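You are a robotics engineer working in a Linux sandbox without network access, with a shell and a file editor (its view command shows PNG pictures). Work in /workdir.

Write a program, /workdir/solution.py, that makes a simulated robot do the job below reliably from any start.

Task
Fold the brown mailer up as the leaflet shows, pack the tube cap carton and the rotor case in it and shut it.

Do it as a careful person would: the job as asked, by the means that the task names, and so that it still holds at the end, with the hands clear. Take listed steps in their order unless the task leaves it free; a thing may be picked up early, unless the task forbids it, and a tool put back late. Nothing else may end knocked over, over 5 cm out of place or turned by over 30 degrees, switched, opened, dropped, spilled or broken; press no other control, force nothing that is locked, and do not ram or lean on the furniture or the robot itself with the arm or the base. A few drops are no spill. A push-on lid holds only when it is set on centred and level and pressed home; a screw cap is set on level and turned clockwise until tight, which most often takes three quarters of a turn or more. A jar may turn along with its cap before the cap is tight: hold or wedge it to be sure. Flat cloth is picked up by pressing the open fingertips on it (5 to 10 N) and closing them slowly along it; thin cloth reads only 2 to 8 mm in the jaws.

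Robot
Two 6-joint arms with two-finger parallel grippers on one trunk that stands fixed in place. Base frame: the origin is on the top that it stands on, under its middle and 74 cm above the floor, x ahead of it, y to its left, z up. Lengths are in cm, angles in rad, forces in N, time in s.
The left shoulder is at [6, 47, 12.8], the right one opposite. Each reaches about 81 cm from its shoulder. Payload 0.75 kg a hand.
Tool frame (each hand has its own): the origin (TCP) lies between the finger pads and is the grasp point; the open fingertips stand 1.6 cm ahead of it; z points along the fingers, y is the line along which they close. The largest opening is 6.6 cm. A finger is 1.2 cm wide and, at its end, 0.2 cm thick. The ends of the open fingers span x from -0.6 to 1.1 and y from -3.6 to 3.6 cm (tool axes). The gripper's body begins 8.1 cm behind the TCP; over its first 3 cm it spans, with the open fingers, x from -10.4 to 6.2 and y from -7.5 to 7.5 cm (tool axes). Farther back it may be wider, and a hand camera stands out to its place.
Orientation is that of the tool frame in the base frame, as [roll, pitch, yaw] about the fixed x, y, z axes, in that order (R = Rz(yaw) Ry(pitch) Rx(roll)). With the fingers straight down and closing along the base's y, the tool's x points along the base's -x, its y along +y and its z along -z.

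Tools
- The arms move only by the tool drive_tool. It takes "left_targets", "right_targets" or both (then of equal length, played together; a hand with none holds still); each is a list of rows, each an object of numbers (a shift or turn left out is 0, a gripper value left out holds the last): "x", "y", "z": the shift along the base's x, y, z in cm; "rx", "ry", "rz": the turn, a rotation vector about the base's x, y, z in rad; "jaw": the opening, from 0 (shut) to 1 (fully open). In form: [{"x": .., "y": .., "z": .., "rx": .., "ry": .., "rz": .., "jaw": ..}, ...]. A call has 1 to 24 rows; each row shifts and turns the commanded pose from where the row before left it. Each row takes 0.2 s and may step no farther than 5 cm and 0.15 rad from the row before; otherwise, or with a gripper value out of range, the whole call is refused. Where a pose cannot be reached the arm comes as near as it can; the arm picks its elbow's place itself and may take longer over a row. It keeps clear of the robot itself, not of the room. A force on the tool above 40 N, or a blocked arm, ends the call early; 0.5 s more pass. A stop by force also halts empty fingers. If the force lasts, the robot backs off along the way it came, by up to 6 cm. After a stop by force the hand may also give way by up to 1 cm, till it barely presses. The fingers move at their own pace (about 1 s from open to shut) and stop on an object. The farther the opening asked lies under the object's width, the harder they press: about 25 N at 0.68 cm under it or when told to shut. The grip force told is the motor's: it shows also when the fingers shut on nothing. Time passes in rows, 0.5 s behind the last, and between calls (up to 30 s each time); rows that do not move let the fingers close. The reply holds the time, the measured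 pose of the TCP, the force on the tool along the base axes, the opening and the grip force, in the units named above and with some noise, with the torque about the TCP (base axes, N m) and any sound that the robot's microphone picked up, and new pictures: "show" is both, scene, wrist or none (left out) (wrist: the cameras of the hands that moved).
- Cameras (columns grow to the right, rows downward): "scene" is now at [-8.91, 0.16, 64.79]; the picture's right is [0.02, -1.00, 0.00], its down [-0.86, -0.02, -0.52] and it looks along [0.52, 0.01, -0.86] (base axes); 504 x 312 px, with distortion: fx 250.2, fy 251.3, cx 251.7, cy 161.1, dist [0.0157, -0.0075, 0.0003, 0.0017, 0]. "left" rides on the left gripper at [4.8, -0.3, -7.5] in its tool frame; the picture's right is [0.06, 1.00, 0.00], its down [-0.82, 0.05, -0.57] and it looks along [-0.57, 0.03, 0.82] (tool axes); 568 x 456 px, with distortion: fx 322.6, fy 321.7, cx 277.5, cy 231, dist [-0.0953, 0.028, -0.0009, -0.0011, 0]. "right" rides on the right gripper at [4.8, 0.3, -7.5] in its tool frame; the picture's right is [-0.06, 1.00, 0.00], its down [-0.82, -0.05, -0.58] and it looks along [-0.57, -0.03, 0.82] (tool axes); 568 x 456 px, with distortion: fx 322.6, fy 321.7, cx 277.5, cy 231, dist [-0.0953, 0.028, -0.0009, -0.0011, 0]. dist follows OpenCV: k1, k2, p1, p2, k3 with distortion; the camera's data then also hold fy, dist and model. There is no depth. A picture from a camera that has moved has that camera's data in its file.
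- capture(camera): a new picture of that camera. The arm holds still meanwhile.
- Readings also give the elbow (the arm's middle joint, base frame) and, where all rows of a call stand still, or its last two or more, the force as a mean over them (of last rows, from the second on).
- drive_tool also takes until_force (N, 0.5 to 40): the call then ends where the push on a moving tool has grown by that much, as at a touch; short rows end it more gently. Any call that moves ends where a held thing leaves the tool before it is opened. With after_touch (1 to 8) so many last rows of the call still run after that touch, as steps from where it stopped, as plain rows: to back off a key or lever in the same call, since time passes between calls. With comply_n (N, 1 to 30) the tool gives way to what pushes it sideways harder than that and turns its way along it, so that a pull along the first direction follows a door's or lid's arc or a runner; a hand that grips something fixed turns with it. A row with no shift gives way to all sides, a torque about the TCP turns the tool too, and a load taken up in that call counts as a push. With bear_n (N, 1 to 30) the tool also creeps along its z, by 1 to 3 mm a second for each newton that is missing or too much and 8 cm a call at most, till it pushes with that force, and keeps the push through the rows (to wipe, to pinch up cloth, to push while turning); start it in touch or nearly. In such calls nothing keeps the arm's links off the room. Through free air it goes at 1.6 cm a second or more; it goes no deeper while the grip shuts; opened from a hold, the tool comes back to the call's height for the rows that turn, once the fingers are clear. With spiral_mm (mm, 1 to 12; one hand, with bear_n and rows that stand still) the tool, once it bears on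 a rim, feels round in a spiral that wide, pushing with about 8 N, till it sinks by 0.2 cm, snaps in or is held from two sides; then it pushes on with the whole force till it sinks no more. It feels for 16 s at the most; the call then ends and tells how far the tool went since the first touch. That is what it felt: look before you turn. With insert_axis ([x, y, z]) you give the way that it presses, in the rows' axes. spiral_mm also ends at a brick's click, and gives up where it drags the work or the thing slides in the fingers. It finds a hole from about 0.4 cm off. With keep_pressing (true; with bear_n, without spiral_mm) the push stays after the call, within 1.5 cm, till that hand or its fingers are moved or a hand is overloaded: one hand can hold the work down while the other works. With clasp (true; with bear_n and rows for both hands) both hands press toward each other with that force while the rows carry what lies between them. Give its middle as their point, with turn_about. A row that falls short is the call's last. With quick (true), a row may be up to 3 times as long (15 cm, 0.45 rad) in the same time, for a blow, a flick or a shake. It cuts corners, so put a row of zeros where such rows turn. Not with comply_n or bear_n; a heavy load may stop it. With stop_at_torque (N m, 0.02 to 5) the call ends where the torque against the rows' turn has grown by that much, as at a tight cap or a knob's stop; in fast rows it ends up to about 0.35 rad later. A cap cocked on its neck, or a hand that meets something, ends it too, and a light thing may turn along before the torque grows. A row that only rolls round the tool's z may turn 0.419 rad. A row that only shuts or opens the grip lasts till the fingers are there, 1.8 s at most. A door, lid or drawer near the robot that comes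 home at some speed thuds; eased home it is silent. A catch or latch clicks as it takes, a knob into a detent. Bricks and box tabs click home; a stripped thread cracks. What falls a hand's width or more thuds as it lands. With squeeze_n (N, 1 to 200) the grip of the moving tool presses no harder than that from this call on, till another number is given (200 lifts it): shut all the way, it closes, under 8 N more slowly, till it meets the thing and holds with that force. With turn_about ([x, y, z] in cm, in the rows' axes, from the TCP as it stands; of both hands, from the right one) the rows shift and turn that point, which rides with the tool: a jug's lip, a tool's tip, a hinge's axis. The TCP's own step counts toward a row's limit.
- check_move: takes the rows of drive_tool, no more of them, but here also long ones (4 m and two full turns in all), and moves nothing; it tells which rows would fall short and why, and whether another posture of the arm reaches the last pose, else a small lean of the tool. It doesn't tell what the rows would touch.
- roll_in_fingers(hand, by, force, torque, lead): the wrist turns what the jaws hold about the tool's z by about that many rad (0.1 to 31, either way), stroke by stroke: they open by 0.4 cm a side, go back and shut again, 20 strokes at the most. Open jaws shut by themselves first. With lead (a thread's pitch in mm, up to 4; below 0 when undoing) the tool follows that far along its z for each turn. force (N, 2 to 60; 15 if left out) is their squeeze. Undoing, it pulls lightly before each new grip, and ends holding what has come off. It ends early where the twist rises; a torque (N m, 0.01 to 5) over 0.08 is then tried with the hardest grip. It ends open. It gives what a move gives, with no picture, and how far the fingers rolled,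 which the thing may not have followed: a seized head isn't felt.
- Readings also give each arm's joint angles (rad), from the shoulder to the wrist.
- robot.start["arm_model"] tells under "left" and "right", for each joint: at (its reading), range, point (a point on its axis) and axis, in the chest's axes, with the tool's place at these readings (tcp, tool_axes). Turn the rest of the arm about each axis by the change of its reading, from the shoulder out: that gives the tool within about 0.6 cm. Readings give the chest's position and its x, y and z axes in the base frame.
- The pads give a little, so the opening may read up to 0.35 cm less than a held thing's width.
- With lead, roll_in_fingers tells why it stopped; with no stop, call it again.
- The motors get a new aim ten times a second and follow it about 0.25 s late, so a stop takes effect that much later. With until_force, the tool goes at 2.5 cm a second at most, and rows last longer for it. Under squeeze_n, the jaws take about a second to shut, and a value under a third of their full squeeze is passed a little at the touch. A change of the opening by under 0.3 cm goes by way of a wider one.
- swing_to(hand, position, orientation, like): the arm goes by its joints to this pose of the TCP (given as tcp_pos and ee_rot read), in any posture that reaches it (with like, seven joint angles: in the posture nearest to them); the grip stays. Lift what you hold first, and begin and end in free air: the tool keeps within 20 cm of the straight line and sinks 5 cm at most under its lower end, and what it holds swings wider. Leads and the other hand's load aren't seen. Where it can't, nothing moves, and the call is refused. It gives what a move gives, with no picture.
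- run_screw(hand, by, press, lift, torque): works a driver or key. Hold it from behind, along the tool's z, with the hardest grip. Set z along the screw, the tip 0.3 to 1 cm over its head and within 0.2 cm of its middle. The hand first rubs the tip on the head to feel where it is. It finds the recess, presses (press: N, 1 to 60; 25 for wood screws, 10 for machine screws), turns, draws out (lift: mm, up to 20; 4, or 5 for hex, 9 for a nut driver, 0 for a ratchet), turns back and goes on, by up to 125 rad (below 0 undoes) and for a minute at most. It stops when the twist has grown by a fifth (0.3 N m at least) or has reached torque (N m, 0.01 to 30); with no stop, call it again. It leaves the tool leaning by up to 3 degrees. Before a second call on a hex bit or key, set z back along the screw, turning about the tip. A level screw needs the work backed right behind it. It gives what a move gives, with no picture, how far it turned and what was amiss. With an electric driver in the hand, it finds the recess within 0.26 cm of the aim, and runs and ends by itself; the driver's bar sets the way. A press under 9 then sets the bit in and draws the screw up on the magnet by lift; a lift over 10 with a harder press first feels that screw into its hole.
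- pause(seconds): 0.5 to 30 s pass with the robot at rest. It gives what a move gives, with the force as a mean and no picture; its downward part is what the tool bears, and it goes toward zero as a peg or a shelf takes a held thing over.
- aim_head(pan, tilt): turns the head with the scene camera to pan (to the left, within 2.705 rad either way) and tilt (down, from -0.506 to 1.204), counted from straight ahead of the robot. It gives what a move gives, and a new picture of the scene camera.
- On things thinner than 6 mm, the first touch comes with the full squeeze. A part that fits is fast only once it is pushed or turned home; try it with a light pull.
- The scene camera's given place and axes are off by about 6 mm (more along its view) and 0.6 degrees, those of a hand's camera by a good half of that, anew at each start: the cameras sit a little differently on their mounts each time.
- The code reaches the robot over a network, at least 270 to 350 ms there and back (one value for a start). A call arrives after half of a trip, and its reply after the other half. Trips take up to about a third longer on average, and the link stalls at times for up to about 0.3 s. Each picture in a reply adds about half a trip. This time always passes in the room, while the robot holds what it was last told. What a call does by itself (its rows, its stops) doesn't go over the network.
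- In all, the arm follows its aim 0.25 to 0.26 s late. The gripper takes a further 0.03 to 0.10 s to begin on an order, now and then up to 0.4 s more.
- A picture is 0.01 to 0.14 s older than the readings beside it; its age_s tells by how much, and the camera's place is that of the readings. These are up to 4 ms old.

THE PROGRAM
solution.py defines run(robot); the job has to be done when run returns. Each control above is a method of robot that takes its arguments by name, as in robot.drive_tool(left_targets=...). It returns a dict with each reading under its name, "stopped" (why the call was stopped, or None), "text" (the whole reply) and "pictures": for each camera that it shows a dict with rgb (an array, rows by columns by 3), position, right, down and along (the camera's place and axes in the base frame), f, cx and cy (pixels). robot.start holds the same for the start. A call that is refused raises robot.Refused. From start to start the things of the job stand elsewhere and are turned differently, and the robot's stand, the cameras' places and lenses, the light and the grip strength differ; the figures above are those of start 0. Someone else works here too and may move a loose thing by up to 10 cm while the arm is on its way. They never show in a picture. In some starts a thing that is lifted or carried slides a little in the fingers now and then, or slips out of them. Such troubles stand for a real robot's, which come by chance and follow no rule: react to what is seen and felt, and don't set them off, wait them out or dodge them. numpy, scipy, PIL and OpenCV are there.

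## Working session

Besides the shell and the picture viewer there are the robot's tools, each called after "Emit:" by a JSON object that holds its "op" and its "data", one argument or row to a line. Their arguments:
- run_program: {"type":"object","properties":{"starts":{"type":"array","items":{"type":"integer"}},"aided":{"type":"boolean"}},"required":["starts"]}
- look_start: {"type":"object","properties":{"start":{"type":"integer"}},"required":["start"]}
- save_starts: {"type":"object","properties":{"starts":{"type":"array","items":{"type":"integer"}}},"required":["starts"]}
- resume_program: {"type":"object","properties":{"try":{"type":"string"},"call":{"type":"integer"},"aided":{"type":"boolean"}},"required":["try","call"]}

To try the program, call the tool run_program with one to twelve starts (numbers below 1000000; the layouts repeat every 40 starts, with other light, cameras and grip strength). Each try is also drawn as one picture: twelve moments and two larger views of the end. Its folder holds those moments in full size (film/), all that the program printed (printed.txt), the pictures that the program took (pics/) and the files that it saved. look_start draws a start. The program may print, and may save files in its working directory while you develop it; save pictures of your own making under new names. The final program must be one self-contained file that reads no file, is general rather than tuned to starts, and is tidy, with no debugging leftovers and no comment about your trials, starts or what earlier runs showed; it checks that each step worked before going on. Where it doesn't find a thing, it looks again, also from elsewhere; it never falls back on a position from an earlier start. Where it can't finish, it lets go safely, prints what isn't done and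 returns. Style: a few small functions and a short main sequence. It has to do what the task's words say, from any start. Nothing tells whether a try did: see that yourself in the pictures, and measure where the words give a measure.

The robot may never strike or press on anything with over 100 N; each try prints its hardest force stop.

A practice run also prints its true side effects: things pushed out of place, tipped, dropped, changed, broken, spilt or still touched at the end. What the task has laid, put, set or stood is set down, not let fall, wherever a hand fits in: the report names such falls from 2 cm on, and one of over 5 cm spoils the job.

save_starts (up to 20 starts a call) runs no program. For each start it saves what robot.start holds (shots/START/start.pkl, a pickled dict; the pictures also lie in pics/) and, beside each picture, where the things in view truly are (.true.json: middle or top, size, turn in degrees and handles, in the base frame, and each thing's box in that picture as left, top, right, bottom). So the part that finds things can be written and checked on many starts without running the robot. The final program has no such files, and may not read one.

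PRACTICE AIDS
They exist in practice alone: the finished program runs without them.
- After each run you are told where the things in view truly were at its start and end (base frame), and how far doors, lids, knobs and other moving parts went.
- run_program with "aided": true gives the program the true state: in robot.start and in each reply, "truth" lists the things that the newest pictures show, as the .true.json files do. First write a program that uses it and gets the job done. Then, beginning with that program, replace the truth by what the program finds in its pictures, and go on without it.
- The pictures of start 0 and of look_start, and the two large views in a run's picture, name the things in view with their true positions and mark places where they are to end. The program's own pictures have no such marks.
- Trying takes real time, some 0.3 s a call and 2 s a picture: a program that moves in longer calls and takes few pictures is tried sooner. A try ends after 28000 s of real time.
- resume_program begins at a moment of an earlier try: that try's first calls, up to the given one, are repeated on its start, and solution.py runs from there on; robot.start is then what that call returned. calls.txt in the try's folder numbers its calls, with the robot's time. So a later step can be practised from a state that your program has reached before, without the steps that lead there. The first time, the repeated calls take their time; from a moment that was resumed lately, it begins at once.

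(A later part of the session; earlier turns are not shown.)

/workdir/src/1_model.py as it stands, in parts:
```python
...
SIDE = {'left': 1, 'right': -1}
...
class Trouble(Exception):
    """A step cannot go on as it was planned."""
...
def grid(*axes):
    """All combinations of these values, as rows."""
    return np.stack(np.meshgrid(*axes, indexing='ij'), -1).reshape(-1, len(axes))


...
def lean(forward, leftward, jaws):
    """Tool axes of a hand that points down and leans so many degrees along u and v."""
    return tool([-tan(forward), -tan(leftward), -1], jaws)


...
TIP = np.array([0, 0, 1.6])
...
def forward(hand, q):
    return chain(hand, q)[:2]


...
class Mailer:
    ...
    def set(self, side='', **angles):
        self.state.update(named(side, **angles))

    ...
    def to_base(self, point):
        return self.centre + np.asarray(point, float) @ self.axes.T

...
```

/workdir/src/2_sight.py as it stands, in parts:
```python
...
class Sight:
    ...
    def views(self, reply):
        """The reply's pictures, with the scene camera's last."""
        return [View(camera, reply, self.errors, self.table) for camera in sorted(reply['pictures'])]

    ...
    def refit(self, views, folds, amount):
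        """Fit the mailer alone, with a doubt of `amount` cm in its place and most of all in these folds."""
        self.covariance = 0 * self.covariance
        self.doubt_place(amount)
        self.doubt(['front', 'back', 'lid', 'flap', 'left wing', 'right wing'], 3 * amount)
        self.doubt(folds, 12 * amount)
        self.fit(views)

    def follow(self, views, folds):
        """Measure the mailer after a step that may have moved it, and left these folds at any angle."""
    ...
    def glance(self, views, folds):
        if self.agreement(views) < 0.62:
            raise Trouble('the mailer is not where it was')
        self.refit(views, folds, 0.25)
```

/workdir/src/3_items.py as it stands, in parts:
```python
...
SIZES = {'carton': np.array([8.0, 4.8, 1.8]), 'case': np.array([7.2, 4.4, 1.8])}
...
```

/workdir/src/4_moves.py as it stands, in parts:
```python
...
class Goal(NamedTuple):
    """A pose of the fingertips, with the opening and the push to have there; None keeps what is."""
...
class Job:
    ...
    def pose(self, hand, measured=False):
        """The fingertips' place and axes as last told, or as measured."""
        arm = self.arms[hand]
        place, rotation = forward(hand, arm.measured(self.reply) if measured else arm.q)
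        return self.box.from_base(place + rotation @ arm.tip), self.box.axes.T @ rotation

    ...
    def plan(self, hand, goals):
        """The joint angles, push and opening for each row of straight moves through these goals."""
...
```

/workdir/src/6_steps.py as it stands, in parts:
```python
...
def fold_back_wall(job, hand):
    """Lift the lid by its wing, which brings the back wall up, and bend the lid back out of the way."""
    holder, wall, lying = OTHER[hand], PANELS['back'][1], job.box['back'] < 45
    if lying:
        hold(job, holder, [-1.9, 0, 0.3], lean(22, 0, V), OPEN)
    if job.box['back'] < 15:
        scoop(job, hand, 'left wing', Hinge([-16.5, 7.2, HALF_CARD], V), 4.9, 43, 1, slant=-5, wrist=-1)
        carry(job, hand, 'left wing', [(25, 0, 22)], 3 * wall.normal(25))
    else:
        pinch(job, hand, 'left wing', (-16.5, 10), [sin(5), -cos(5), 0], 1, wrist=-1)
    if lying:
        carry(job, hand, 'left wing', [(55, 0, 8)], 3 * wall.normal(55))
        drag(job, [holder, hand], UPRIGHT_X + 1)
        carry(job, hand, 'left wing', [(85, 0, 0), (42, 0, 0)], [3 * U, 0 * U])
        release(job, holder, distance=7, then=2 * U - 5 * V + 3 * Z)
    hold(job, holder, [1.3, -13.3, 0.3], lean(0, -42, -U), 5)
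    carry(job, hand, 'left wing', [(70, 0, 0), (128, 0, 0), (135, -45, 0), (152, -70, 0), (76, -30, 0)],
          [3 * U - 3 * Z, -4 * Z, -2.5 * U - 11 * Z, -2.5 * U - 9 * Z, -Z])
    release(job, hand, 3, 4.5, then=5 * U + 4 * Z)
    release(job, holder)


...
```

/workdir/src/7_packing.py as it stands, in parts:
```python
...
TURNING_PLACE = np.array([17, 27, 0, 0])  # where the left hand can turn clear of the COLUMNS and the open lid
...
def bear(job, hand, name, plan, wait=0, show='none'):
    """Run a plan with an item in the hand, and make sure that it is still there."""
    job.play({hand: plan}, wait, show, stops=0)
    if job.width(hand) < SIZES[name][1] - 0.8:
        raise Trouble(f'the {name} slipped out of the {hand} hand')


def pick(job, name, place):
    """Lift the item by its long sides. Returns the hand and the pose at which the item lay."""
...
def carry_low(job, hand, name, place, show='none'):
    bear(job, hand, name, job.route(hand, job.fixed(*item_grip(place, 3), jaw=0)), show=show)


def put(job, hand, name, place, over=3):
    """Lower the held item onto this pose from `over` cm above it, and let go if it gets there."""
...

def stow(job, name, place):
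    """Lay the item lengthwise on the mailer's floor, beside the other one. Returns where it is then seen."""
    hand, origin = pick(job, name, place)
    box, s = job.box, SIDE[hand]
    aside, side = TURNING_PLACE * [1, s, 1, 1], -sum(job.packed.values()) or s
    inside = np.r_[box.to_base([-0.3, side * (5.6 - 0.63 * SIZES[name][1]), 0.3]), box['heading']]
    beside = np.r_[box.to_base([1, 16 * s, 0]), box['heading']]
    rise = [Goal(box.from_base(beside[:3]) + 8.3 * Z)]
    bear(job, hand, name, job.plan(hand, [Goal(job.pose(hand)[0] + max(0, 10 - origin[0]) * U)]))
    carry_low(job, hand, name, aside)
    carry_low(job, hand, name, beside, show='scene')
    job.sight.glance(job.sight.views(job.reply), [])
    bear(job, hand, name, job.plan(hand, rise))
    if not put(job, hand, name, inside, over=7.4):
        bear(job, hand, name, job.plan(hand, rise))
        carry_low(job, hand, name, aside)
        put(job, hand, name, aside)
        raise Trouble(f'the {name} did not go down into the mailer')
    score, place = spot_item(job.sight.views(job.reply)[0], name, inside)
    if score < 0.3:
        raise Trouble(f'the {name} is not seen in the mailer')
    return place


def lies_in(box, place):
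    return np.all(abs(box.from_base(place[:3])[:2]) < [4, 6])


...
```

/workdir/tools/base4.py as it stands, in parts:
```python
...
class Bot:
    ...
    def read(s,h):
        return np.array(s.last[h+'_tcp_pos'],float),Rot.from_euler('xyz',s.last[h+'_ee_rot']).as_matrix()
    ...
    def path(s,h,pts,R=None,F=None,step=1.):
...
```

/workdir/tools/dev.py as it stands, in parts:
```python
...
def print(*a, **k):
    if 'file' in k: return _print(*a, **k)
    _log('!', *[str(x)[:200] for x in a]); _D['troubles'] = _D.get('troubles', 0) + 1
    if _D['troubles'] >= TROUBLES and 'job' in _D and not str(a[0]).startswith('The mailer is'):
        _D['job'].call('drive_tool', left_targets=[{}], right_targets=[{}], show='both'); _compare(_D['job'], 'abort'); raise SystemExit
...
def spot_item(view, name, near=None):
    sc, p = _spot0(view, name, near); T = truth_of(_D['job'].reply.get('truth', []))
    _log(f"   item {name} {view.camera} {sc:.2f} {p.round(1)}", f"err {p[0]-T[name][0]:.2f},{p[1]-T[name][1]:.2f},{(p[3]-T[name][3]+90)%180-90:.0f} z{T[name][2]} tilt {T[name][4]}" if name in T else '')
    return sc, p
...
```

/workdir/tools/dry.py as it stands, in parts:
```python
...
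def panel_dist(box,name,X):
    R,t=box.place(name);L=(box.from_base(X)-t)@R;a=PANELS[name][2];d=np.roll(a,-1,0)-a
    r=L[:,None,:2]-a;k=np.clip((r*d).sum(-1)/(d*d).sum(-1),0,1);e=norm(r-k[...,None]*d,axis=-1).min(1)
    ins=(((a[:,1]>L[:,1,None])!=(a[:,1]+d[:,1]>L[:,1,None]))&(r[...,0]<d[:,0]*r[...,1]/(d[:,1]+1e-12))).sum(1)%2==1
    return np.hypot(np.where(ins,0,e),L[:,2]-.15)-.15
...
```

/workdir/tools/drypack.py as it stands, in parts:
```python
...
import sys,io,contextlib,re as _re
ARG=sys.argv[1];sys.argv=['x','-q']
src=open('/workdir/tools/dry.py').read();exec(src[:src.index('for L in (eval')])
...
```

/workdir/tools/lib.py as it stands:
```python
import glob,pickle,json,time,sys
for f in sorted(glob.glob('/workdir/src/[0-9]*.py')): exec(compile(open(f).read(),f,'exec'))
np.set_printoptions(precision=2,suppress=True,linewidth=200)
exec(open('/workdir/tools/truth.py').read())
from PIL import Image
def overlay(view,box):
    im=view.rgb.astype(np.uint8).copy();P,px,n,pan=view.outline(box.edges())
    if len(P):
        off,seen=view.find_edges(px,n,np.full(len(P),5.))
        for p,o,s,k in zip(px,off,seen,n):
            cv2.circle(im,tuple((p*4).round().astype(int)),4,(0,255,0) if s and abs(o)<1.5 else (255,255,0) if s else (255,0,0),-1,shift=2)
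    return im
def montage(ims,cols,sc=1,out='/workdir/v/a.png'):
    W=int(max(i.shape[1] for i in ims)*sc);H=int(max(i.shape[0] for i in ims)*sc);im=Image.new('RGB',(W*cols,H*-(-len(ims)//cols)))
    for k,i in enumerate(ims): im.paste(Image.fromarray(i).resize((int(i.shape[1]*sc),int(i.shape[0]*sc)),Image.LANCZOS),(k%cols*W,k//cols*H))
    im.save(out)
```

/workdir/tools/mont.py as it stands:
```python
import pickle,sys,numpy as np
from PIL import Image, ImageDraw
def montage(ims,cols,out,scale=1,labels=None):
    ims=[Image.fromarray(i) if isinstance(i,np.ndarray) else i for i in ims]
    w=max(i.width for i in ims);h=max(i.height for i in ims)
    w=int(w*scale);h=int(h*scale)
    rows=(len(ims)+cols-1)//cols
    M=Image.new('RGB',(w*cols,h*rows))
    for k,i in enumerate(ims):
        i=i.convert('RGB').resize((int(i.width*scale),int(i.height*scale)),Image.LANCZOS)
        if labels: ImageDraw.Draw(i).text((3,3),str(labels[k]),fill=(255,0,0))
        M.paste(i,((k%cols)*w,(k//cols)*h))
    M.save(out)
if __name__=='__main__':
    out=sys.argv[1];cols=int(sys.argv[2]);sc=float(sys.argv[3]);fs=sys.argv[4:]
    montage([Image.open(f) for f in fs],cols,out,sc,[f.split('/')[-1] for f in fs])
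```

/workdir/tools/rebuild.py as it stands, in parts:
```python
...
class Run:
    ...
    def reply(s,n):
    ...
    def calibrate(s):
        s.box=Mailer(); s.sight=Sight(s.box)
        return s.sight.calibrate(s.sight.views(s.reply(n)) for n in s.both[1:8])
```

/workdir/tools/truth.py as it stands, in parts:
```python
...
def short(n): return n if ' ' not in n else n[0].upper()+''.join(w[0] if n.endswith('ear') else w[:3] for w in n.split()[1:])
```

View /tmp/m.png

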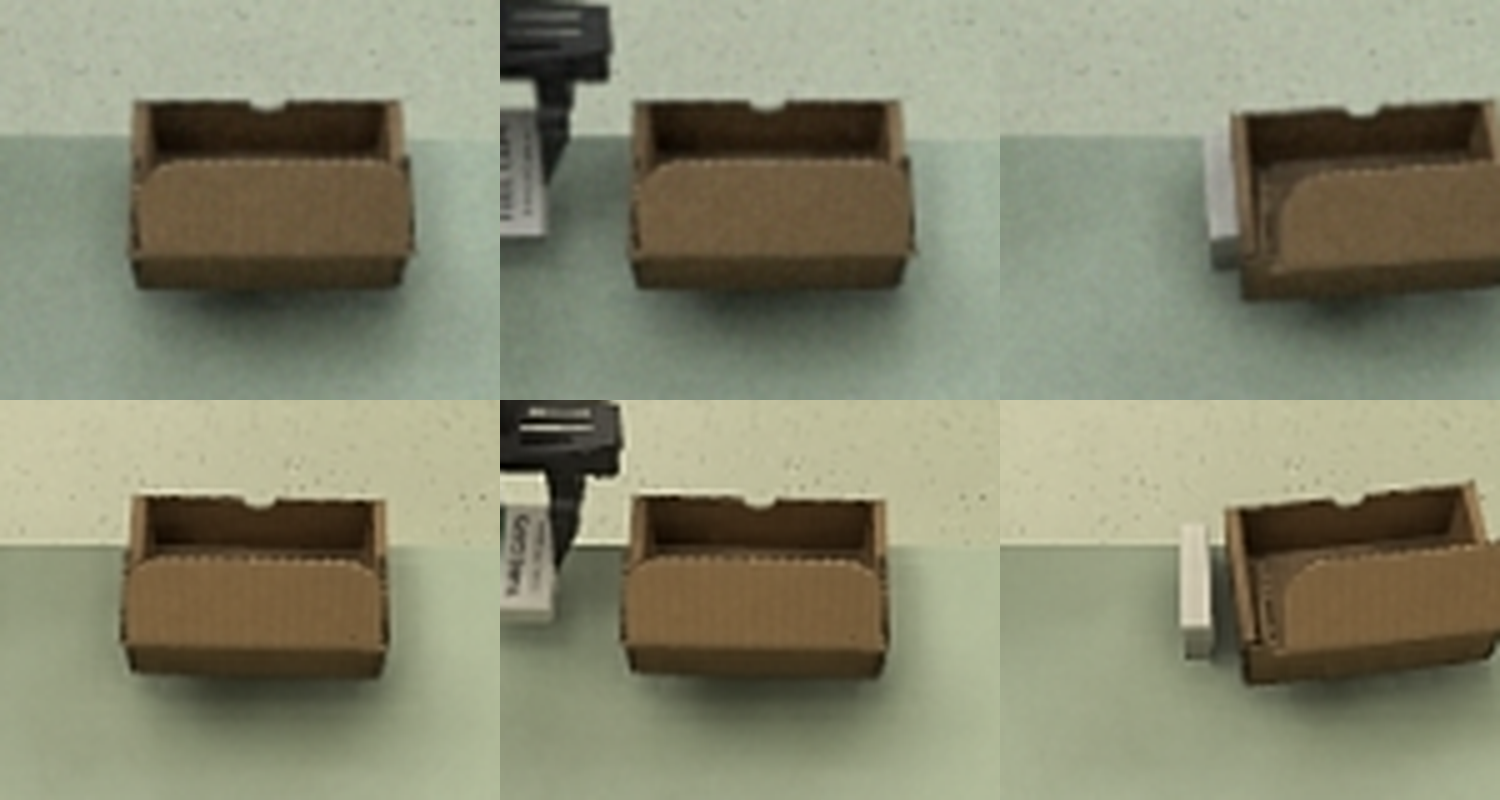

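```bash
cd /workdir && sed -n '/^HALF_CARD/,/^class Mailer/p' src/1_model.py | head -70; cat tools/rebuild.py; cat /tmp/r105.py; sed -n 1,200p tools/dry.py | grep -n "def \|class \|HELD" 
```

```text
HALF_CARD = 0.15


def blank():
    """Each panel of the flat blank: its parent, its crease and its outline."""
    def mirrored(*half):
        return np.vstack([half, np.array(half)[::-1] * [1, -1]])

    def crease(outward, distance):
        return Hinge(outward * distance + HALF_CARD * Z, outward)

    panels = {'base': (None, None, mirrored((5.16, 8.33), (-5.16, 8.33))),
              'front': ('base', crease(U, 5.16), mirrored((5.16, 8), (11, 8), (11, 1.05))),
              'back': ('base', crease(-U, 5.16), mirrored((-5.16, 8), (-11.02, 8))),
              'lid': ('back', crease(-U, 11.02), mirrored((-11.02, 7.35), (-20.98, 7.35))),
              'flap': ('lid', crease(-U, 20.98), mirrored((-20.98, 6.8), (-24.6, 6.78), (-25.8, 6.2), (-26.3, 5)))}
    ear = np.array([(5.35, 8), (10.8, 8), (10.65, 10.2), (9.2, 12.7), (5.7, 12.7), (5.35, 12.35)])
    wing = [(-11.3, 7.2), (-11.9, 9), (-12.9, 10.3), (-14.2, 11.3), (-15.7, 12.1), (-18.6, 12.1), (-20.4, 7.2)]
    inner = [(4.85, 14.92), (4.55, 20.5), (0.9, 20.5), (0.9, 20.7), (-0.9, 20.7), (-0.9, 20.5), (-4.55, 20.5),
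             (-4.85, 14.92)]
    for side, s in SIDE.items():
        for name, parent, distance, outline in (
                ('front ear', 'front', 8, ear),
                ('back ear', 'back', 8, ear * [-1, 1]),
                ('wing', 'lid', 7.2, wing),
                ('outer', 'base', 8.33, [(5.25, 8.33), (5.25, 14.23), (-5.25, 14.23), (-5.25, 8.33)]),
                ('top', f'{side} outer', 14.23, [(4.85, 14.23), (4.85, 14.92), (-4.85, 14.92), (-4.85, 14.23)]),
                ('inner', f'{side} top', 14.92, inner)):
            panels[f'{side} {name}'] = parent, crease(s * V, distance), np.array(outline) * [1, s]
    return panels


def edge_points(outline):
    """Points along an outline, with the edge's direction at each (zero at the corners)."""
    points, directions = [], []
    for start, end in zip(outline, np.roll(outline, -1, 0)):
        length = norm(end - start)
        for step in np.r_[0, np.arange(0.4, length - 0.3, 0.7)]:
            points.append([*(start + (end - start) * step / length), HALF_CARD])
            directions.append([*((end - start) / length * (step > 0)), 0])
    return np.array(points), np.array(directions)


PANELS = blank()
FOLDS = list(PANELS)[1:]
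EDGES = {name: edge_points(outline) for name, (_, _, outline) in PANELS.items()}


def lineage(name):
    """The folds that move a panel."""
    return [] if name == 'base' else lineage(PANELS[name][0]) + [name]


def named(side='', **angles):
    return {f'{side} {name}'.strip().replace('_', ' '): angle for name, angle in angles.items()}


class Mailer:
"""Rebuild replies from the pictures of an unaided run; calibrate offline. Use: exec, then Run(folder, start)."""
import sys,glob,json,pickle,os
from PIL import Image
exec(''.join(open(f).read() for f in sorted(glob.glob('/workdir/src/[0-9]*.py'))))
class Run:
    def __init__(s,folder,start):
        s.d=folder; S=pickle.load(open(f'/workdir/shots/{start}/start.pkl','rb')); s.mount={}
        for h in SIDE:
            L=S['pictures'][h]; p,R=read_pose(S,h); A=Rotation.from_matrix(np.column_stack([L[k] for k in ('right','down','along')])).as_matrix()
            s.mount[h]=((np.array(L['position'])-p)@R, R.T@A)
        s.both=sorted(int(os.path.basename(f)[:3]) for f in glob.glob(folder+'/pics/*_scene.png') if os.path.exists(f.replace('_scene','_left')))
    def reply(s,n):
        r={'pictures':{}}
        for c in ('left','right','scene'):
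            f=f'{s.d}/pics/{n:03d}_{c}'
            if not os.path.exists(f+'.png'): continue
            j=f+'.json' if os.path.exists(f+'.json') else f'{s.d}/pics/001_scene.json'
            L=json.load(open(j)); L['rgb']=np.array(Image.open(f+'.png').convert('RGB')); r['pictures'][c]=L
            if c in SIDE:
                A=Rotation.from_matrix(np.column_stack([L[k] for k in ('right','down','along')])).as_matrix()
                R=A@s.mount[c][1].T; p=np.array(L['position'])-R@s.mount[c][0]
                q=inverse(c,p,R,1)
                if q is None: q=inverse(c,p,R,-1)
                r.update({f'{c}_tcp_pos':p,f'{c}_ee_rot':Rotation.from_matrix(R).as_euler('xyz'),f'{c}_joint angles':np.insert(q,2,0)})
        return r
    def calibrate(s):
        s.box=Mailer(); s.sight=Sight(s.box)
        return s.sight.calibrate(s.sight.views(s.reply(n)) for n in s.both[1:8])
exec(open('/workdir/tools/rebuild.py').read())
np.set_printoptions(precision=2,suppress=True)
R=Run('/workdir/runs/088_start105',105); print(R.calibrate(), np.degrees(R.sight.errors[:6]).round(1))
b=R.box
for s in SIDE: b.set(s,outer=90,top=90,inner=90,front_ear=90,back_ear=90,wing=95)
b.set(x=25.5,y=-.5,heading=0,front=90,back=88,lid=-28,flap=65)
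for n in (315,399,411,418):
    R.sight.follow(R.sight.views(R.reply(n)),[]); print(n,{k:float(round(b[k],1)) for k in ('x','y','heading')})
    if n==315: pickle.dump(dict(box=dict(b.state),errors=R.sight.errors,table=R.sight.table),open('/tmp/s105.pkl','wb'))
for n in (316,318,400,401,410,411):
    r=R.reply(n); print(n,r['left_tcp_pos'],[(v.camera,)+spot_item(v,'carton') for v in R.sight.views(r)])
    if n==410: print('inside',spot_item(R.sight.views(r)[0],'carton',np.r_[b.to_base([-0.3,2.58,0.3]),b['heading']]))
p=spot_item(R.sight.views(R.reply(316))[-1],'carton')[1]
for h in (p[3],p[3]+180): print(wrap(h),room('left',np.r_[p[:3],wrap(h)]))
4:def hand_points(w):
9:def panel_dist(box,name,X):
15:class Stub:
16:    class Refused(Exception): pass
17:    def __init__(s,start): s.start=start;s.t=0;s.calls=0;s.q={h:read_joints(start,h) for h in SIDE};s.w=dict.fromkeys(SIDE,6.6)
18:    def reply(s):
21:            p,R=forward(h,q);r[h+'_tcp_pos']=p;r[h+'_ee_rot']=Rotation.from_matrix(R).as_euler('xyz');r[h+'_joint angles']=np.insert(q,2,0);r[h+'_grip_width']=max(s.w[h],HELD[h])
23:    def aim_head(s,**k): return s.reply()
24:    def swing_to(s,hand,position,orientation,like):
26:    def drive_tool(s,**kw):
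30:SWINGS=[];HELD=dict.fromkeys(SIDE,.25);PREV={}
31:def pts(h,q,w):
32:    p,R=forward(h,q);return [x@R.T+p for x in hand_points(max(w,HELD[h]))]
33:def check(plans,tag=''):
57:def play2(job,plans,*a,**k): check(plans);return play1(job,plans,*a,**k)
59:def grip2(job,hand,least=.1,most=.7,*a,**k):
60:    job.move(hand,Goal(jaw=0),wait=3);HELD[hand]=least+.9 if len(a)>1 else most-.45;job.reply=stub.reply()
63:def row2(arm,q,F,jaw):
64:    if jaw>HELD[arm.hand]: HELD[arm.hand]=.25
69:def cal(s,shots): list(shots);s.errors=np.zeros(30);JOB.box.set(x=T['x'],y=T['y'],heading=T['heading']);return True
71:def spot_item(v,name,near=None): return 1,(np.array([*T[name][:2],0,T[name][3]]) if near is None else near)
73:def put(job,hand,name,place,*a,**k):
77:def pull_clear(job,hand,name,place):
80:def init2(job,r):
84:def attempt(job,step,subject,least):
```

```bash
cd /workdir && sed -n 1,62p tools/dry.py; ls shots | tr '\n' ' '
```

```text
"""kinematic dry run of src/*: dry.py [layout] [-v] [dx,dy,dheading offset from the station]"""
exec(open('/workdir/tools/lib.py').read())
from scipy.spatial import cKDTree
def hand_points(w):
    g=lambda x,y,z,n:np.stack(np.meshgrid(*[np.linspace(a,b,k) for (a,b),k in zip((x,y,z),n)]),-1).reshape(-1,3)
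    f=np.array([(x*(.6+.29*d),s*(w/2+y*(.2+.36*d)),1.6-d) for d in np.arange(0,7.7,.5) for x in (-1,0,1) for y in (0,1) for s in (-1,1)])
    body=np.vstack([g((-3,3),(-7.5,7.5),(-11.1,-8.1),(5,11,3)),g((3,6.2),(-2.2,2.2),(-10.5,-7.5),(3,4,3)),g((-12,-3),(-2.5,2.5),(-15,-10),(7,4,4)),g((-3,3),(-3,3),(-22,-11),(3,3,6))])
    return f,body
def panel_dist(box,name,X):
    R,t=box.place(name);L=(box.from_base(X)-t)@R;a=PANELS[name][2];d=np.roll(a,-1,0)-a
    r=L[:,None,:2]-a;k=np.clip((r*d).sum(-1)/(d*d).sum(-1),0,1);e=norm(r-k[...,None]*d,axis=-1).min(1)
    ins=(((a[:,1]>L[:,1,None])!=(a[:,1]+d[:,1]>L[:,1,None]))&(r[...,0]<d[:,0]*r[...,1]/(d[:,1]+1e-12))).sum(1)%2==1
    return np.hypot(np.where(ins,0,e),L[:,2]-.15)-.15
args=[a for a in sys.argv[1:] if a[0]!='-' or ',' in a];FAST='-f' in sys.argv
class Stub:
    class Refused(Exception): pass
    def __init__(s,start): s.start=start;s.t=0;s.calls=0;s.q={h:read_joints(start,h) for h in SIDE};s.w=dict.fromkeys(SIDE,6.6)
    def reply(s):
        r=dict(s.start);r.update(t=s.t,stopped=None,text='heard: click',pictures={});s.calls+=1
        for h,q in s.q.items():
            p,R=forward(h,q);r[h+'_tcp_pos']=p;r[h+'_ee_rot']=Rotation.from_matrix(R).as_euler('xyz');r[h+'_joint angles']=np.insert(q,2,0);r[h+'_grip_width']=max(s.w[h],HELD[h])
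        return r
    def aim_head(s,**k): return s.reply()
    def swing_to(s,hand,position,orientation,like):
        q=np.delete(like,2);P=np.array([forward(hand,x)[0] for x in np.linspace(s.q[hand],q,20)]);sink=min(P[0,2],P[-1,2])-P[:,2].min();off=norm(np.cross(P-P[0],unit(P[-1]-P[0]+1e-9)),axis=1).max();SWINGS.append((hand,s.q[hand],q,sink,off));print('SWING sinks',sink,'off',off) if sink>3 or off>16 else None;check({hand:[(x,0,s.w[hand]) for x in np.linspace(s.q[hand],q,20)]},'swing');s.q[hand]=q;s.t+=3;return s.reply()
    def drive_tool(s,**kw):
        for h in SIDE:
            if h+'_targets' in kw: n=len(kw[h+'_targets']);s.q[h]=JOB.arms[h].q;s.w[h]=JOB.arms[h].jaw
        s.t+=.2*n+.9;return s.reply()
SWINGS=[];HELD=dict.fromkeys(SIDE,.25);PREV={}
def pts(h,q,w):
    p,R=forward(h,q);return [x@R.T+p for x in hand_points(max(w,HELD[h]))]
def check(plans,tag=''):
    global PREV
    A0,A1=PREV or dict(JOB.box.state),dict(JOB.box.state);PREV=A1;g=Mailer();names=[];f=sys._getframe(1)
    while f:
        if f.f_code.co_name not in ('play','move','play2','attempt','run','<module>','call','swing_to','route','<dictcomp>','<genexpr>','grip2','one'): names.append(f'{f.f_code.co_name}:{f.f_lineno}')
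        f=f.f_back
    if len(plans)==1 and A0!=A1 and not FAST:
        o=OTHER[list(plans)[0]];plans={**plans,o:[(stub.q[o],0,stub.w[o])]*len(plans[OTHER[o]])}
    for h,P in plans.items():
        m={};o=OTHER[h]
        for i,(q,F,w) in enumerate(P):
            k=(i+1)/len(P);g.state={n:A0[n]+(A1[n]-A0[n])*k for n in A1};fi,body=pts(h,q,w);W=np.vstack([fi,body])
            c={'table':body[:,2].min(),'post':np.hypot(*W.T[:2]).min()-4.5,'base':norm(W[:,:2]-shoulder(h)[:2],axis=1).min()-6,'q5':abs(q[4])*4.5+9*(tag=='swing'),'lim':10*min((q-LIMITS[:,0]).min(),(LIMITS[:,1]-q).min())}
            if not FAST:
                qo,_,wo=plans[o][min(i,len(plans[o])-1)] if o in plans else (stub.q[o],0,stub.w[o])
                c['hand']=cKDTree(np.vstack(pts(o,qo,wo))).query(W)[0].min()-.5
                for n in PANELS:
                    if g.on(n,*PANELS[n][2].mean(0))[2]>.5:
                        c['B:'+short(n)]=panel_dist(g,n,body).min()
                        if tag or names[0][:4] in ('appr','look','carr') and 'carry:' not in names[0]: c['f:'+short(n)]=panel_dist(g,n,fi).min()
            for n,x in c.items(): m[n]=min(m.get(n,99),x)
        bad={n:round(float(x),1) for n,x in m.items() if x<1}
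        if bad or '-v' in sys.argv: print(f'{stub.t:.0f}',tag,'<'.join(names[:3]),h[0],str(bad).replace("'",''))
play1=Job.play
def play2(job,plans,*a,**k): check(plans);return play1(job,plans,*a,**k)
Job.play=play2
def grip2(job,hand,least=.1,most=.7,*a,**k):
    job.move(hand,Goal(jaw=0),wait=3);HELD[hand]=least+.9 if len(a)>1 else most-.45;job.reply=stub.reply()
Job.grip=grip2
row1=Arm.row
0 1 10 105 11 12 13 14 15 16 17 18 19 2 20 21 22 23 24 25 26 27 28 29 3 30 31 32 33 34 35 36 37 38 39 4 5 6 7 8 9 98 
```

Emit:
{"op": "save_starts", "data": {
  "starts": [115,116,117,118,119,120,121,123,124,112,114,145]
}}

```text
shots/115: start.pkl, pics/000_scene.true.json, pics/000_right.true.json, pics/000_left.true.json
shots/116: start.pkl, pics/000_scene.true.json, pics/000_right.true.json, pics/000_left.true.json
shots/117: start.pkl, pics/000_scene.true.json, pics/000_right.true.json, pics/000_left.true.json
shots/118: start.pkl, pics/000_scene.true.json, pics/000_right.true.json, pics/000_left.true.json
shots/119: start.pkl, pics/000_scene.true.json, pics/000_right.true.json, pics/000_left.true.json
shots/120: start.pkl, pics/000_scene.true.json, pics/000_right.true.json, pics/000_left.true.json
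shots/121: start.pkl, pics/000_scene.true.json, pics/000_right.true.json, pics/000_left.true.json
shots/123: start.pkl, pics/000_scene.true.json, pics/000_right.true.json, pics/000_left.true.json
shots/124: start.pkl, pics/000_scene.true.json, pics/000_right.true.json, pics/000_left.true.json
shots/112: start.pkl, pics/000_scene.true.json, pics/000_right.true.json, pics/000_left.true.json
shots/114: start.pkl, pics/000_scene.true.json, pics/000_right.true.json, pics/000_left.true.json
shots/145: start.pkl, pics/000_scene.true.json, pics/000_right.true.json, pics/000_left.true.json
```

```bash
cd /workdir && cat > /tmp/r090.py <<'E'
exec(open('/workdir/tools/rebuild.py').read())
np.set_printoptions(precision=2,suppress=True)
for S in map(int,sys.argv[1:]):
    R=Run(f'/workdir/runs/090_start{S}',S); R.calibrate()
    fs=sorted(int(os.path.basename(f)[:3]) for f in glob.glob(R.d+'/pics/*_scene.png'))
    only=[n for n in fs if n not in R.both and n>100]
    b=R.box
    for s in SIDE: b.set(s,outer=90,top=90,inner=90,front_ear=90,back_ear=90,wing=95)
    b.set(x=25.5,y=-.5,heading=0,front=90,back=88,lid=-25,flap=65)
    for n in only:
        before=max(k for k in R.both if k<n); after=min(k for k in R.both if k>n)
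        out=[]
        for k in (before,after):
            v=R.sight.views(R.reply(k)); R.sight.follow(v,['lid','left wing','right wing'] if k==before else []);R.sight.refit(v,['lid','left wing','right wing','flap'],.5)
            out.append(' '.join(f'{b[k]:5.1f}' for k in ('x','y','heading'))+' | '+' '.join(f'{b[k]:4.0f}' for k in ('back','lid','left wing','right wing')))
        print(S,n,'  -> '.join(out),flush=True)
E
(python3 /tmp/r090.py 115 116 117 118 119 120 > /tmp/a.txt &  python3 /tmp/r090.py 121 123 124 112 114 145 > /tmp/b.txt; wait); cat /tmp/a.txt /tmp/b.txt
```

```text
115 313  25.1  -1.0  -0.1 |   87  -23   91   91  ->  24.6  -7.4   3.7 |   87  -23   89   86
116 321  26.1  -0.2  -1.1 |   88  -28   90   90  ->  26.3  -7.0   7.4 |   89  -28   90   90
117 332  25.6   0.1  -0.4 |   87  -33   90   89  ->  25.7   0.3   0.4 |   86  -33   89   89
117 346  25.7   0.3   0.4 |   87  -34   90   89  ->  25.8  -0.0  -0.7 |   86  -32   88   89
118 327  25.6  -0.4  -0.5 |   87  -34   88   88  ->  25.8   0.0   1.0 |   87  -35   89   88
118 348  25.8  -0.0   0.9 |   86  -30   90   89  ->  26.0  -0.3   0.0 |   86  -30   89   89
119 321  26.0  -0.5   1.1 |   86  -34   88   89  ->  26.2  -0.1   3.1 |   86  -33   87   89
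119 335  26.2  -0.1   3.1 |   86  -33   87   89  ->  26.4  -0.8   1.5 |   86  -34   89   88
120 334  25.9  -0.7  -0.0 |   87  -35   89   92  ->  26.0  -0.4   0.6 |   87  -36   88   91
120 348  26.0  -0.5   0.7 |   86  -30   88   91  ->  26.2  -1.0  -1.0 |   86  -28   89   92
121 332  25.5  -1.1  -1.3 |   87  -28   88   90  ->  25.7  -0.6   0.7 |   87  -28   88   92
121 353  25.7  -0.6   0.7 |   87  -28   88   92  ->  25.8  -1.0  -0.9 |   87  -28   87   91
123 319  25.9  -0.8  -0.1 |   87  -27   90   88  ->  26.0  -0.4   1.1 |   87  -27   88   87
123 333  26.0  -0.4   1.1 |   87  -28   87   87  ->  26.2  -1.0  -0.8 |   87  -28   89   88
124 319  25.9  -0.4   0.1 |   88  -30   87   91  ->  25.9  -0.1   8.6 |   87  -26   80   89
124 344  25.4  -0.2   0.6 |   85  -22   88   90  ->  25.6  -1.0  -2.3 |   86  -23   87   91
112 337  25.6  -1.1  -0.7 |   87  -30   93   89  ->  25.8  -0.5   2.3 |   87  -30   88   91
112 352  25.9  -0.6   2.0 |   86  -28   88   91  ->  26.1  -1.0   0.5 |   87  -31   90   90
114 320  26.1  -1.2   0.2 |   87  -24   89   91  ->  26.0  -1.0   1.8 |   87  -24   88   91
114 338  26.0  -1.0   1.8 |   87  -24   88   91  ->  26.2  -1.6  -0.5 |   87  -25   91   90
145 366  25.4  -0.5  -0.0 |   87  -34   88   93  ->  25.6  -0.1   2.6 |   86  -33   86   94
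145 380  25.6  -0.1   2.6 |   86  -33   86   94  ->  25.7  -0.5   1.4 |   87  -34   87   94
```

```bash
cd /workdir
python3 - <<'E'
p='tools/dry.py';s=open(p).read()
s=s.replace("""            for n,x in c.items(): m[n]=min""","""                        if HELD[h]>3 and w==0:
                            p_,R_=forward(h,q);I=grid(np.linspace(-4,4,17),np.linspace(-2.4,2.4,9),np.linspace(-.65,1.15,4))@lean(15,0,V)@R_.T+p_+R_@TIP
                            c['item:'+short(n)]=panel_dist(g,n,I).min();c['fi:'+short(n)]=panel_dist(g,n,fi).min()
            for n,x in c.items(): m[n]=min""")
open(p,'w').write(s)
p='tools/drypack.py';s=open(p).read()
s=s.replace("lid=-28,","lid=LID,").replace("ARG=sys.argv[1];","ARG=sys.argv[1];LID=float(sys.argv[2]) if len(sys.argv)>2 else -28;")
s=s.replace("if l and not _re.search(r'put1?:\\d+<put',l)]","if l]")
open(p,'w').write(s)
E
sed -n 71,80p tools/dry.py; for L in -35 -28 -18; do echo lid $L; python3 tools/drypack.py 20,30,10 $L | cut -c1-260; done
```

```text
Sight.follow=Sight.glance=lambda *a:None
def cal(s,shots): list(shots);s.errors=np.zeros(30);JOB.box.set(x=T['x'],y=T['y'],heading=T['heading']);return True
Sight.calibrate=cal
def spot_item(v,name,near=None): return 1,(np.array([*T[name][:2],0,T[name][3]]) if near is None else near)
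put1=put
def put(job,hand,name,place,*a,**k):
    print('   put',name,T[name][:2],'->',place[:2]) if name not in job.packed and place[2]==0 else None
    T[name]=(*place[:3],place[3]);return put1(job,hand,name,place,*a,**k)
pull1=pull_clear
def pull_clear(job,hand,name,place):
lid -35
26  bear:68<put:104<put:78 l {item:back: 0.7, item:lid: 0.9, fi:Lfe: 0.7, item:Lwin: -0.1, fi:Lout: 0.8, fi:Ltop: 0.2, fi:Linn: 0.2}
30  put:109<put:78<stow:157 l {item:back: 0.7, fi:Lfe: 0.7, fi:Lout: 0.8, fi:Ltop: 0.2, fi:Linn: 0.2}
lid -28
26  bear:68<put:104<put:78 l {item:back: 0.7, item:lid: 0.9, fi:Lfe: 0.7, item:Lwin: -0.1, fi:Lout: 0.8, fi:Ltop: 0.2, fi:Linn: 0.2}
30  put:109<put:78<stow:157 l {item:back: 0.7, fi:Lfe: 0.7, fi:Lout: 0.8, fi:Ltop: 0.2, fi:Linn: 0.2}
lid -18
26  bear:68<put:104<put:78 l {item:back: 0.7, item:lid: 0.9, B:flap: 1.0, fi:Lfe: 0.7, item:Lwin: -0.1, fi:Lout: 0.8, fi:Ltop: 0.2, fi:Linn: 0.2}
30  put:109<put:78<stow:157 l {item:back: 0.7, fi:Lfe: 0.7, fi:Lout: 0.8, fi:Ltop: 0.2, fi:Linn: 0.2}
```

```bash
cd /workdir && python3 - <<'E'
p='src/7_packing.py';s=open(p).read()
a=s.index("def stow(");b=s.index("def lies_in(")
s=s[:a]+'''def stow(job, name, place):
    """Lay the item lengthwise on the mailer's floor, beside the other one. Returns where it is then seen."""
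    hand, origin = pick(job, name, place)
    box, s = job.box, SIDE[hand]
    aside, v = TURNING_PLACE * [1, s, 1, 1], (-sum(job.packed.values()) or s) * (5.6 - 0.63 * SIZES[name][1])
    beside, inside = (np.r_[box.to_base(spot), box['heading']] for spot in ([1.5, 16 * s, 0], [-0.3, v, 0.3]))
    crossing = [Goal(np.array([3.2, across, 8.3])) for across in (16 * s, v)]  # over the wall, ahead of the lid's wing
    bear(job, hand, name, job.plan(hand, [Goal(job.pose(hand)[0] + max(0, 10 - origin[0]) * U)]))
    carry_low(job, hand, name, aside)
    carry_low(job, hand, name, beside, show='scene')
    job.sight.glance(job.sight.views(job.reply), [])
    bear(job, hand, name, job.plan(hand, crossing))
    if not put(job, hand, name, inside, over=7.4):
        bear(job, hand, name, job.plan(hand, crossing[::-1]))
        carry_low(job, hand, name, aside)
        put(job, hand, name, aside)
        raise Trouble(f'the {name} did not go down into the mailer')
    score, place = spot_item(job.sight.views(job.reply)[0], name, inside)
    if score < 0.3:
        raise Trouble(f'the {name} is not seen in the mailer')
    return place


'''+s[b:]
open(p,'w').write(s)
E
awk 'length>120' src/*.py; for L in -35 -22 -12; do echo lid $L; python3 tools/drypack.py 20,30,10 $L | cut -c1-260;python3 tools/drypack.py 20,-30,10 $L | cut -c1-260; done; sed -n '/^def fold_flap/,$p' src/6_steps.py
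```

```text
lid -35
27  bear:68<put:104<put:78 l {item:back: 0.7, item:lid: 0.9, fi:Lfe: 0.7, fi:Lout: 0.8, fi:Ltop: 0.2, fi:Linn: 0.2}
31  put:109<put:78<stow:156 l {item:back: 0.7, fi:Lfe: 0.7, fi:Lout: 0.8, fi:Ltop: 0.2, fi:Linn: 0.2}
27  bear:68<put:104<put:78 r {item:back: 0.7, item:lid: 0.9, fi:Rfe: 0.7, fi:Rout: 0.8, fi:Rtop: 0.2, fi:Rinn: 0.2}
30  put:109<put:78<stow:156 r {item:back: 0.7, fi:Rfe: 0.7, fi:Rout: 0.8, fi:Rtop: 0.2, fi:Rinn: 0.2}
lid -22
27  bear:68<put:104<put:78 l {item:back: 0.7, item:lid: 0.9, fi:Lfe: 0.7, fi:Lout: 0.8, fi:Ltop: 0.2, fi:Linn: 0.2}
31  put:109<put:78<stow:156 l {item:back: 0.7, fi:Lfe: 0.7, fi:Lout: 0.8, fi:Ltop: 0.2, fi:Linn: 0.2}
27  bear:68<put:104<put:78 r {item:back: 0.7, item:lid: 0.9, fi:Rfe: 0.7, fi:Rout: 0.8, fi:Rtop: 0.2, fi:Rinn: 0.2}
30  put:109<put:78<stow:156 r {item:back: 0.7, fi:Rfe: 0.7, fi:Rout: 0.8, fi:Rtop: 0.2, fi:Rinn: 0.2}
lid -12
27  bear:68<put:104<put:78 l {item:back: 0.7, item:lid: 0.9, B:flap: -0.1, fi:Lfe: 0.7, B:Lwin: 1.0, fi:Lwin: 0.7, fi:Lout: 0.8, fi:Ltop: 0.2, fi:Linn: 0.2}
31  put:109<put:78<stow:156 l {item:back: 0.7, fi:Lfe: 0.7, fi:Lout: 0.8, fi:Ltop: 0.2, fi:Linn: 0.2}
33  put:110<put:78<stow:156 l {B:flap: 0.2}
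27  bear:68<put:104<put:78 r {item:back: 0.7, item:lid: 0.9, B:flap: -0.1, fi:Rfe: 0.7, B:Rwin: 1.0, fi:Rwin: 0.7, fi:Rout: 0.8, fi:Rtop: 0.2, fi:Rinn: 0.2}
30  put:109<put:78<stow:156 r {item:back: 0.7, fi:Rfe: 0.7, fi:Rout: 0.8, fi:Rtop: 0.2, fi:Rinn: 0.2}
32  put:110<put:78<stow:156 r {B:flap: 0.2}
def fold_flap(job, hand):
    hold_front(job, OTHER[hand])
    pinch(job, hand, 'flap', (-24, 5), [sin(15), -cos(15), 0], 1, jaw=5, distance=10, wrist=-1)
    carry(job, hand, 'flap', [128, 66])
    release(job, hand, 2.5, 9, then=3 * V)
    release(job, OTHER[hand], 3)


def fold_wing(job, hand):
    """Turn the wing a little by hand, then push it round and squeeze it flat against the lid."""
    box, s, wing = job.box, SIDE[hand], f'{hand} wing'
    hinge = Hinge([-15.5, 7.2 * s, HALF_CARD], s * V)

    def behind(angle, gap=0.):
        yaw, (rotation, shift) = np.interp(angle, [0, 110], [35, 0]), box.place('lid')
        across = hinge.normal(-yaw)
        point = hinge.at(angle, 3.8, -np.interp(angle, [40, 110], [0.35, 0.15]) - gap)
        jaw = max(0, point[2] + np.interp(angle, [80, 130], [1, 0]))
        axes = tool(-hinge.along(-yaw) + tan(25) * U, s * across)
        return Goal(rotation @ (point - jaw / 2 * across) + shift, rotation @ axes, jaw)

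    hold_front(job, OTHER[hand])
    if box[wing] < 14:
        pinch(job, hand, wing, (-16.8, 10.3 * s), [cos(27), -s * sin(27), 0], s, jaw=4)
        carry(job, hand, wing, [50, 21])
        release(job, hand, 2.5, 6, then=6 * s * V)
        job.play({hand: job.to_post(hand, *LOOKOUT)}, 0)
    first = behind(box[wing], 1.5)
    job.approach(hand, first._replace(point=first.point - 3.5 * first.axes[:, 2]), wrist=-1, folds=lineage(wing))
    job.move(hand, behind(box[wing], 1.5), *map(behind, np.linspace(box[wing], 170, 18)))
    job.move(hand, *map(behind, np.linspace(160, 90, 7)), wait=0)
    box.set(hand, wing=95)
    release(job, hand, distance=5, then=2 * s * V + 4 * Z)
    release(job, OTHER[hand], 3)


def open_lid(job, hand):
    """Take a lid whose flap has missed the mailer back, and bend the flap anew."""
    s, slant = SIDE[hand], np.interp(job.box['lid'] + job.box['flap'], [100, 125], [15, 0])
    pinch(job, hand, 'flap', (-24, 5 * s), [sin(slant), -s * cos(slant), 0], -s, jaw=5, distance=10)
    carry(job, hand, 'flap', [(-45, 128), (-12, 66)])
    release(job, hand, 2.5, 9, then=3 * s * V)
    job.play({hand: job.to_post(hand, *LOOKOUT)}, 0)


# The angles of the back wall, the lid, the flap and the hand while the lid shuts, and the rear finger's gap to it.
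CLOSING = [(88, 0, 72, 0, 1.3), (89, 25, 84, 0, 1.3), (89, 40, 103, 8, 0.8), (89, 48, 121, 20, 0.1),
           (89, 60, 124, 30, 0.1), (89, 70, 117, 32, 0.1)]


def lid_axes(hand, tilt):
    return lean(tilt, 8 * SIDE[hand], U - 0.2 * SIDE[hand] * V)


def tuck_flap(job, hand):
    """Bring the lid over with one finger behind it, while the other one steers the flap inside the front wall."""
    box = job.box

    def steer(back, lid, flap, tilt, play):
        box.set(back=back, lid=lid, flap=flap)
        axes, outside = lid_axes(hand, tilt), -box.place('lid')[0][:, 2]
        point, across = box.on('flap', -24.2, SIDE[hand], -HALF_CARD), axes[:, 1]
        jaw = np.clip(((point - box.on('lid', -18, 0, -HALF_CARD)) @ outside - play) / (across @ outside), 2.5, OPEN)
        return Goal(point - jaw / 2 * across, axes, jaw, np.clip(lid / 50, 0, 1) * (-2 * U - 4.5 * Z))

    if box['lid'] > 10:
        open_lid(job, hand)
    first = steer(box['back'], box['lid'], box['flap'], -5, 1.3)
    job.approach(hand, Goal(first.point - 6 * first.axes[:, 2], first.axes, first.jaw), folds=['lid', 'flap'])
    stages = [(box['back'], box['lid'], box['flap'], -5, 1.3), *[row for row in CLOSING if row[1] > box['lid'] + 8]]
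    job.move(hand, *[steer(*row) for row in [stages[0], *between(stages, 7)]])
    if job.lag(hand)[2] > 1:
        raise Trouble('the flap did not go in')


def shut_lid(job, hand):
    """Press the lid home with one fingertip, and the front wall against the flap with the other one."""
    box, s, holder = job.box, SIDE[hand], OTHER[hand]

    def press(lid, tilt, jaw, down, back):
        axes = lid_axes(hand, tilt)
        point = box.on('lid', -17.8, s, -HALF_CARD, {'lid': lid}) + jaw / 2 * axes[:, 1]
        return Goal(point, axes, jaw, -down * Z - back * U)

    hold(job, holder, [0, -7.9 * s, 6.2], lean(0, -48 * s, V), 0, force=15)
    if box['lid'] < 70:
        tuck_flap(job, hand)
        start = 70, 32, job.arms[hand].jaw, 4, 0
    else:
        start = 60, 8, 5.6, 0, 0
        job.approach(hand, press(*start)._replace(point=press(*start).point + 4 * Z))
    stages = [start, (73, 8, 5.6, 4, 0), (92, 8, 5.6, 4, 0), (92, 10, 5.2, 10, 0), (92, 20, 4, 5, 0),
              (92, 20, 3.8, 4, 7), (92, 20, 4, 4, 0), (92, 10, 5.4, 3, 0)]
    job.move(hand, *[press(*row) for row in between(stages, 5)])
    box.set(lid=90, flap=90)
    release(job, hand)
    release(job, holder)
```

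```bash
cd /workdir && ls runs/090_start121/pics/*.png | sed 's/.*\///' | awk -F_ '$1>334 && $1<355' | tr '\n' ' '; A=runs/090_start121/pics; python3 - <<'E'
import glob,os,sys
sys.path.insert(0,'/workdir/tools')
from mont import montage
from PIL import Image
fs=[f for f in sorted(glob.glob('/workdir/runs/090_start121/pics/*.png')) if 338<int(os.path.basename(f)[:3])<353]
fs=[f for f in fs if 'scene' in f or ('right' in f and not os.path.exists(f.replace('right','scene')))]
montage([Image.open(f) for f in fs],3,'/tmp/m.png',0.8,[os.path.basename(f) for f in fs])
E
```

```text
336_left.png 337_left.png 337_right.png 337_scene.png 338_left.png 338_right.png 338_scene.png 339_left.png 339_right.png 339_scene.png 340_right.png 345_left.png 345_right.png 345_scene.png 346_left.png 346_right.png 346_scene.png 347_right.png 353_scene.png 
```

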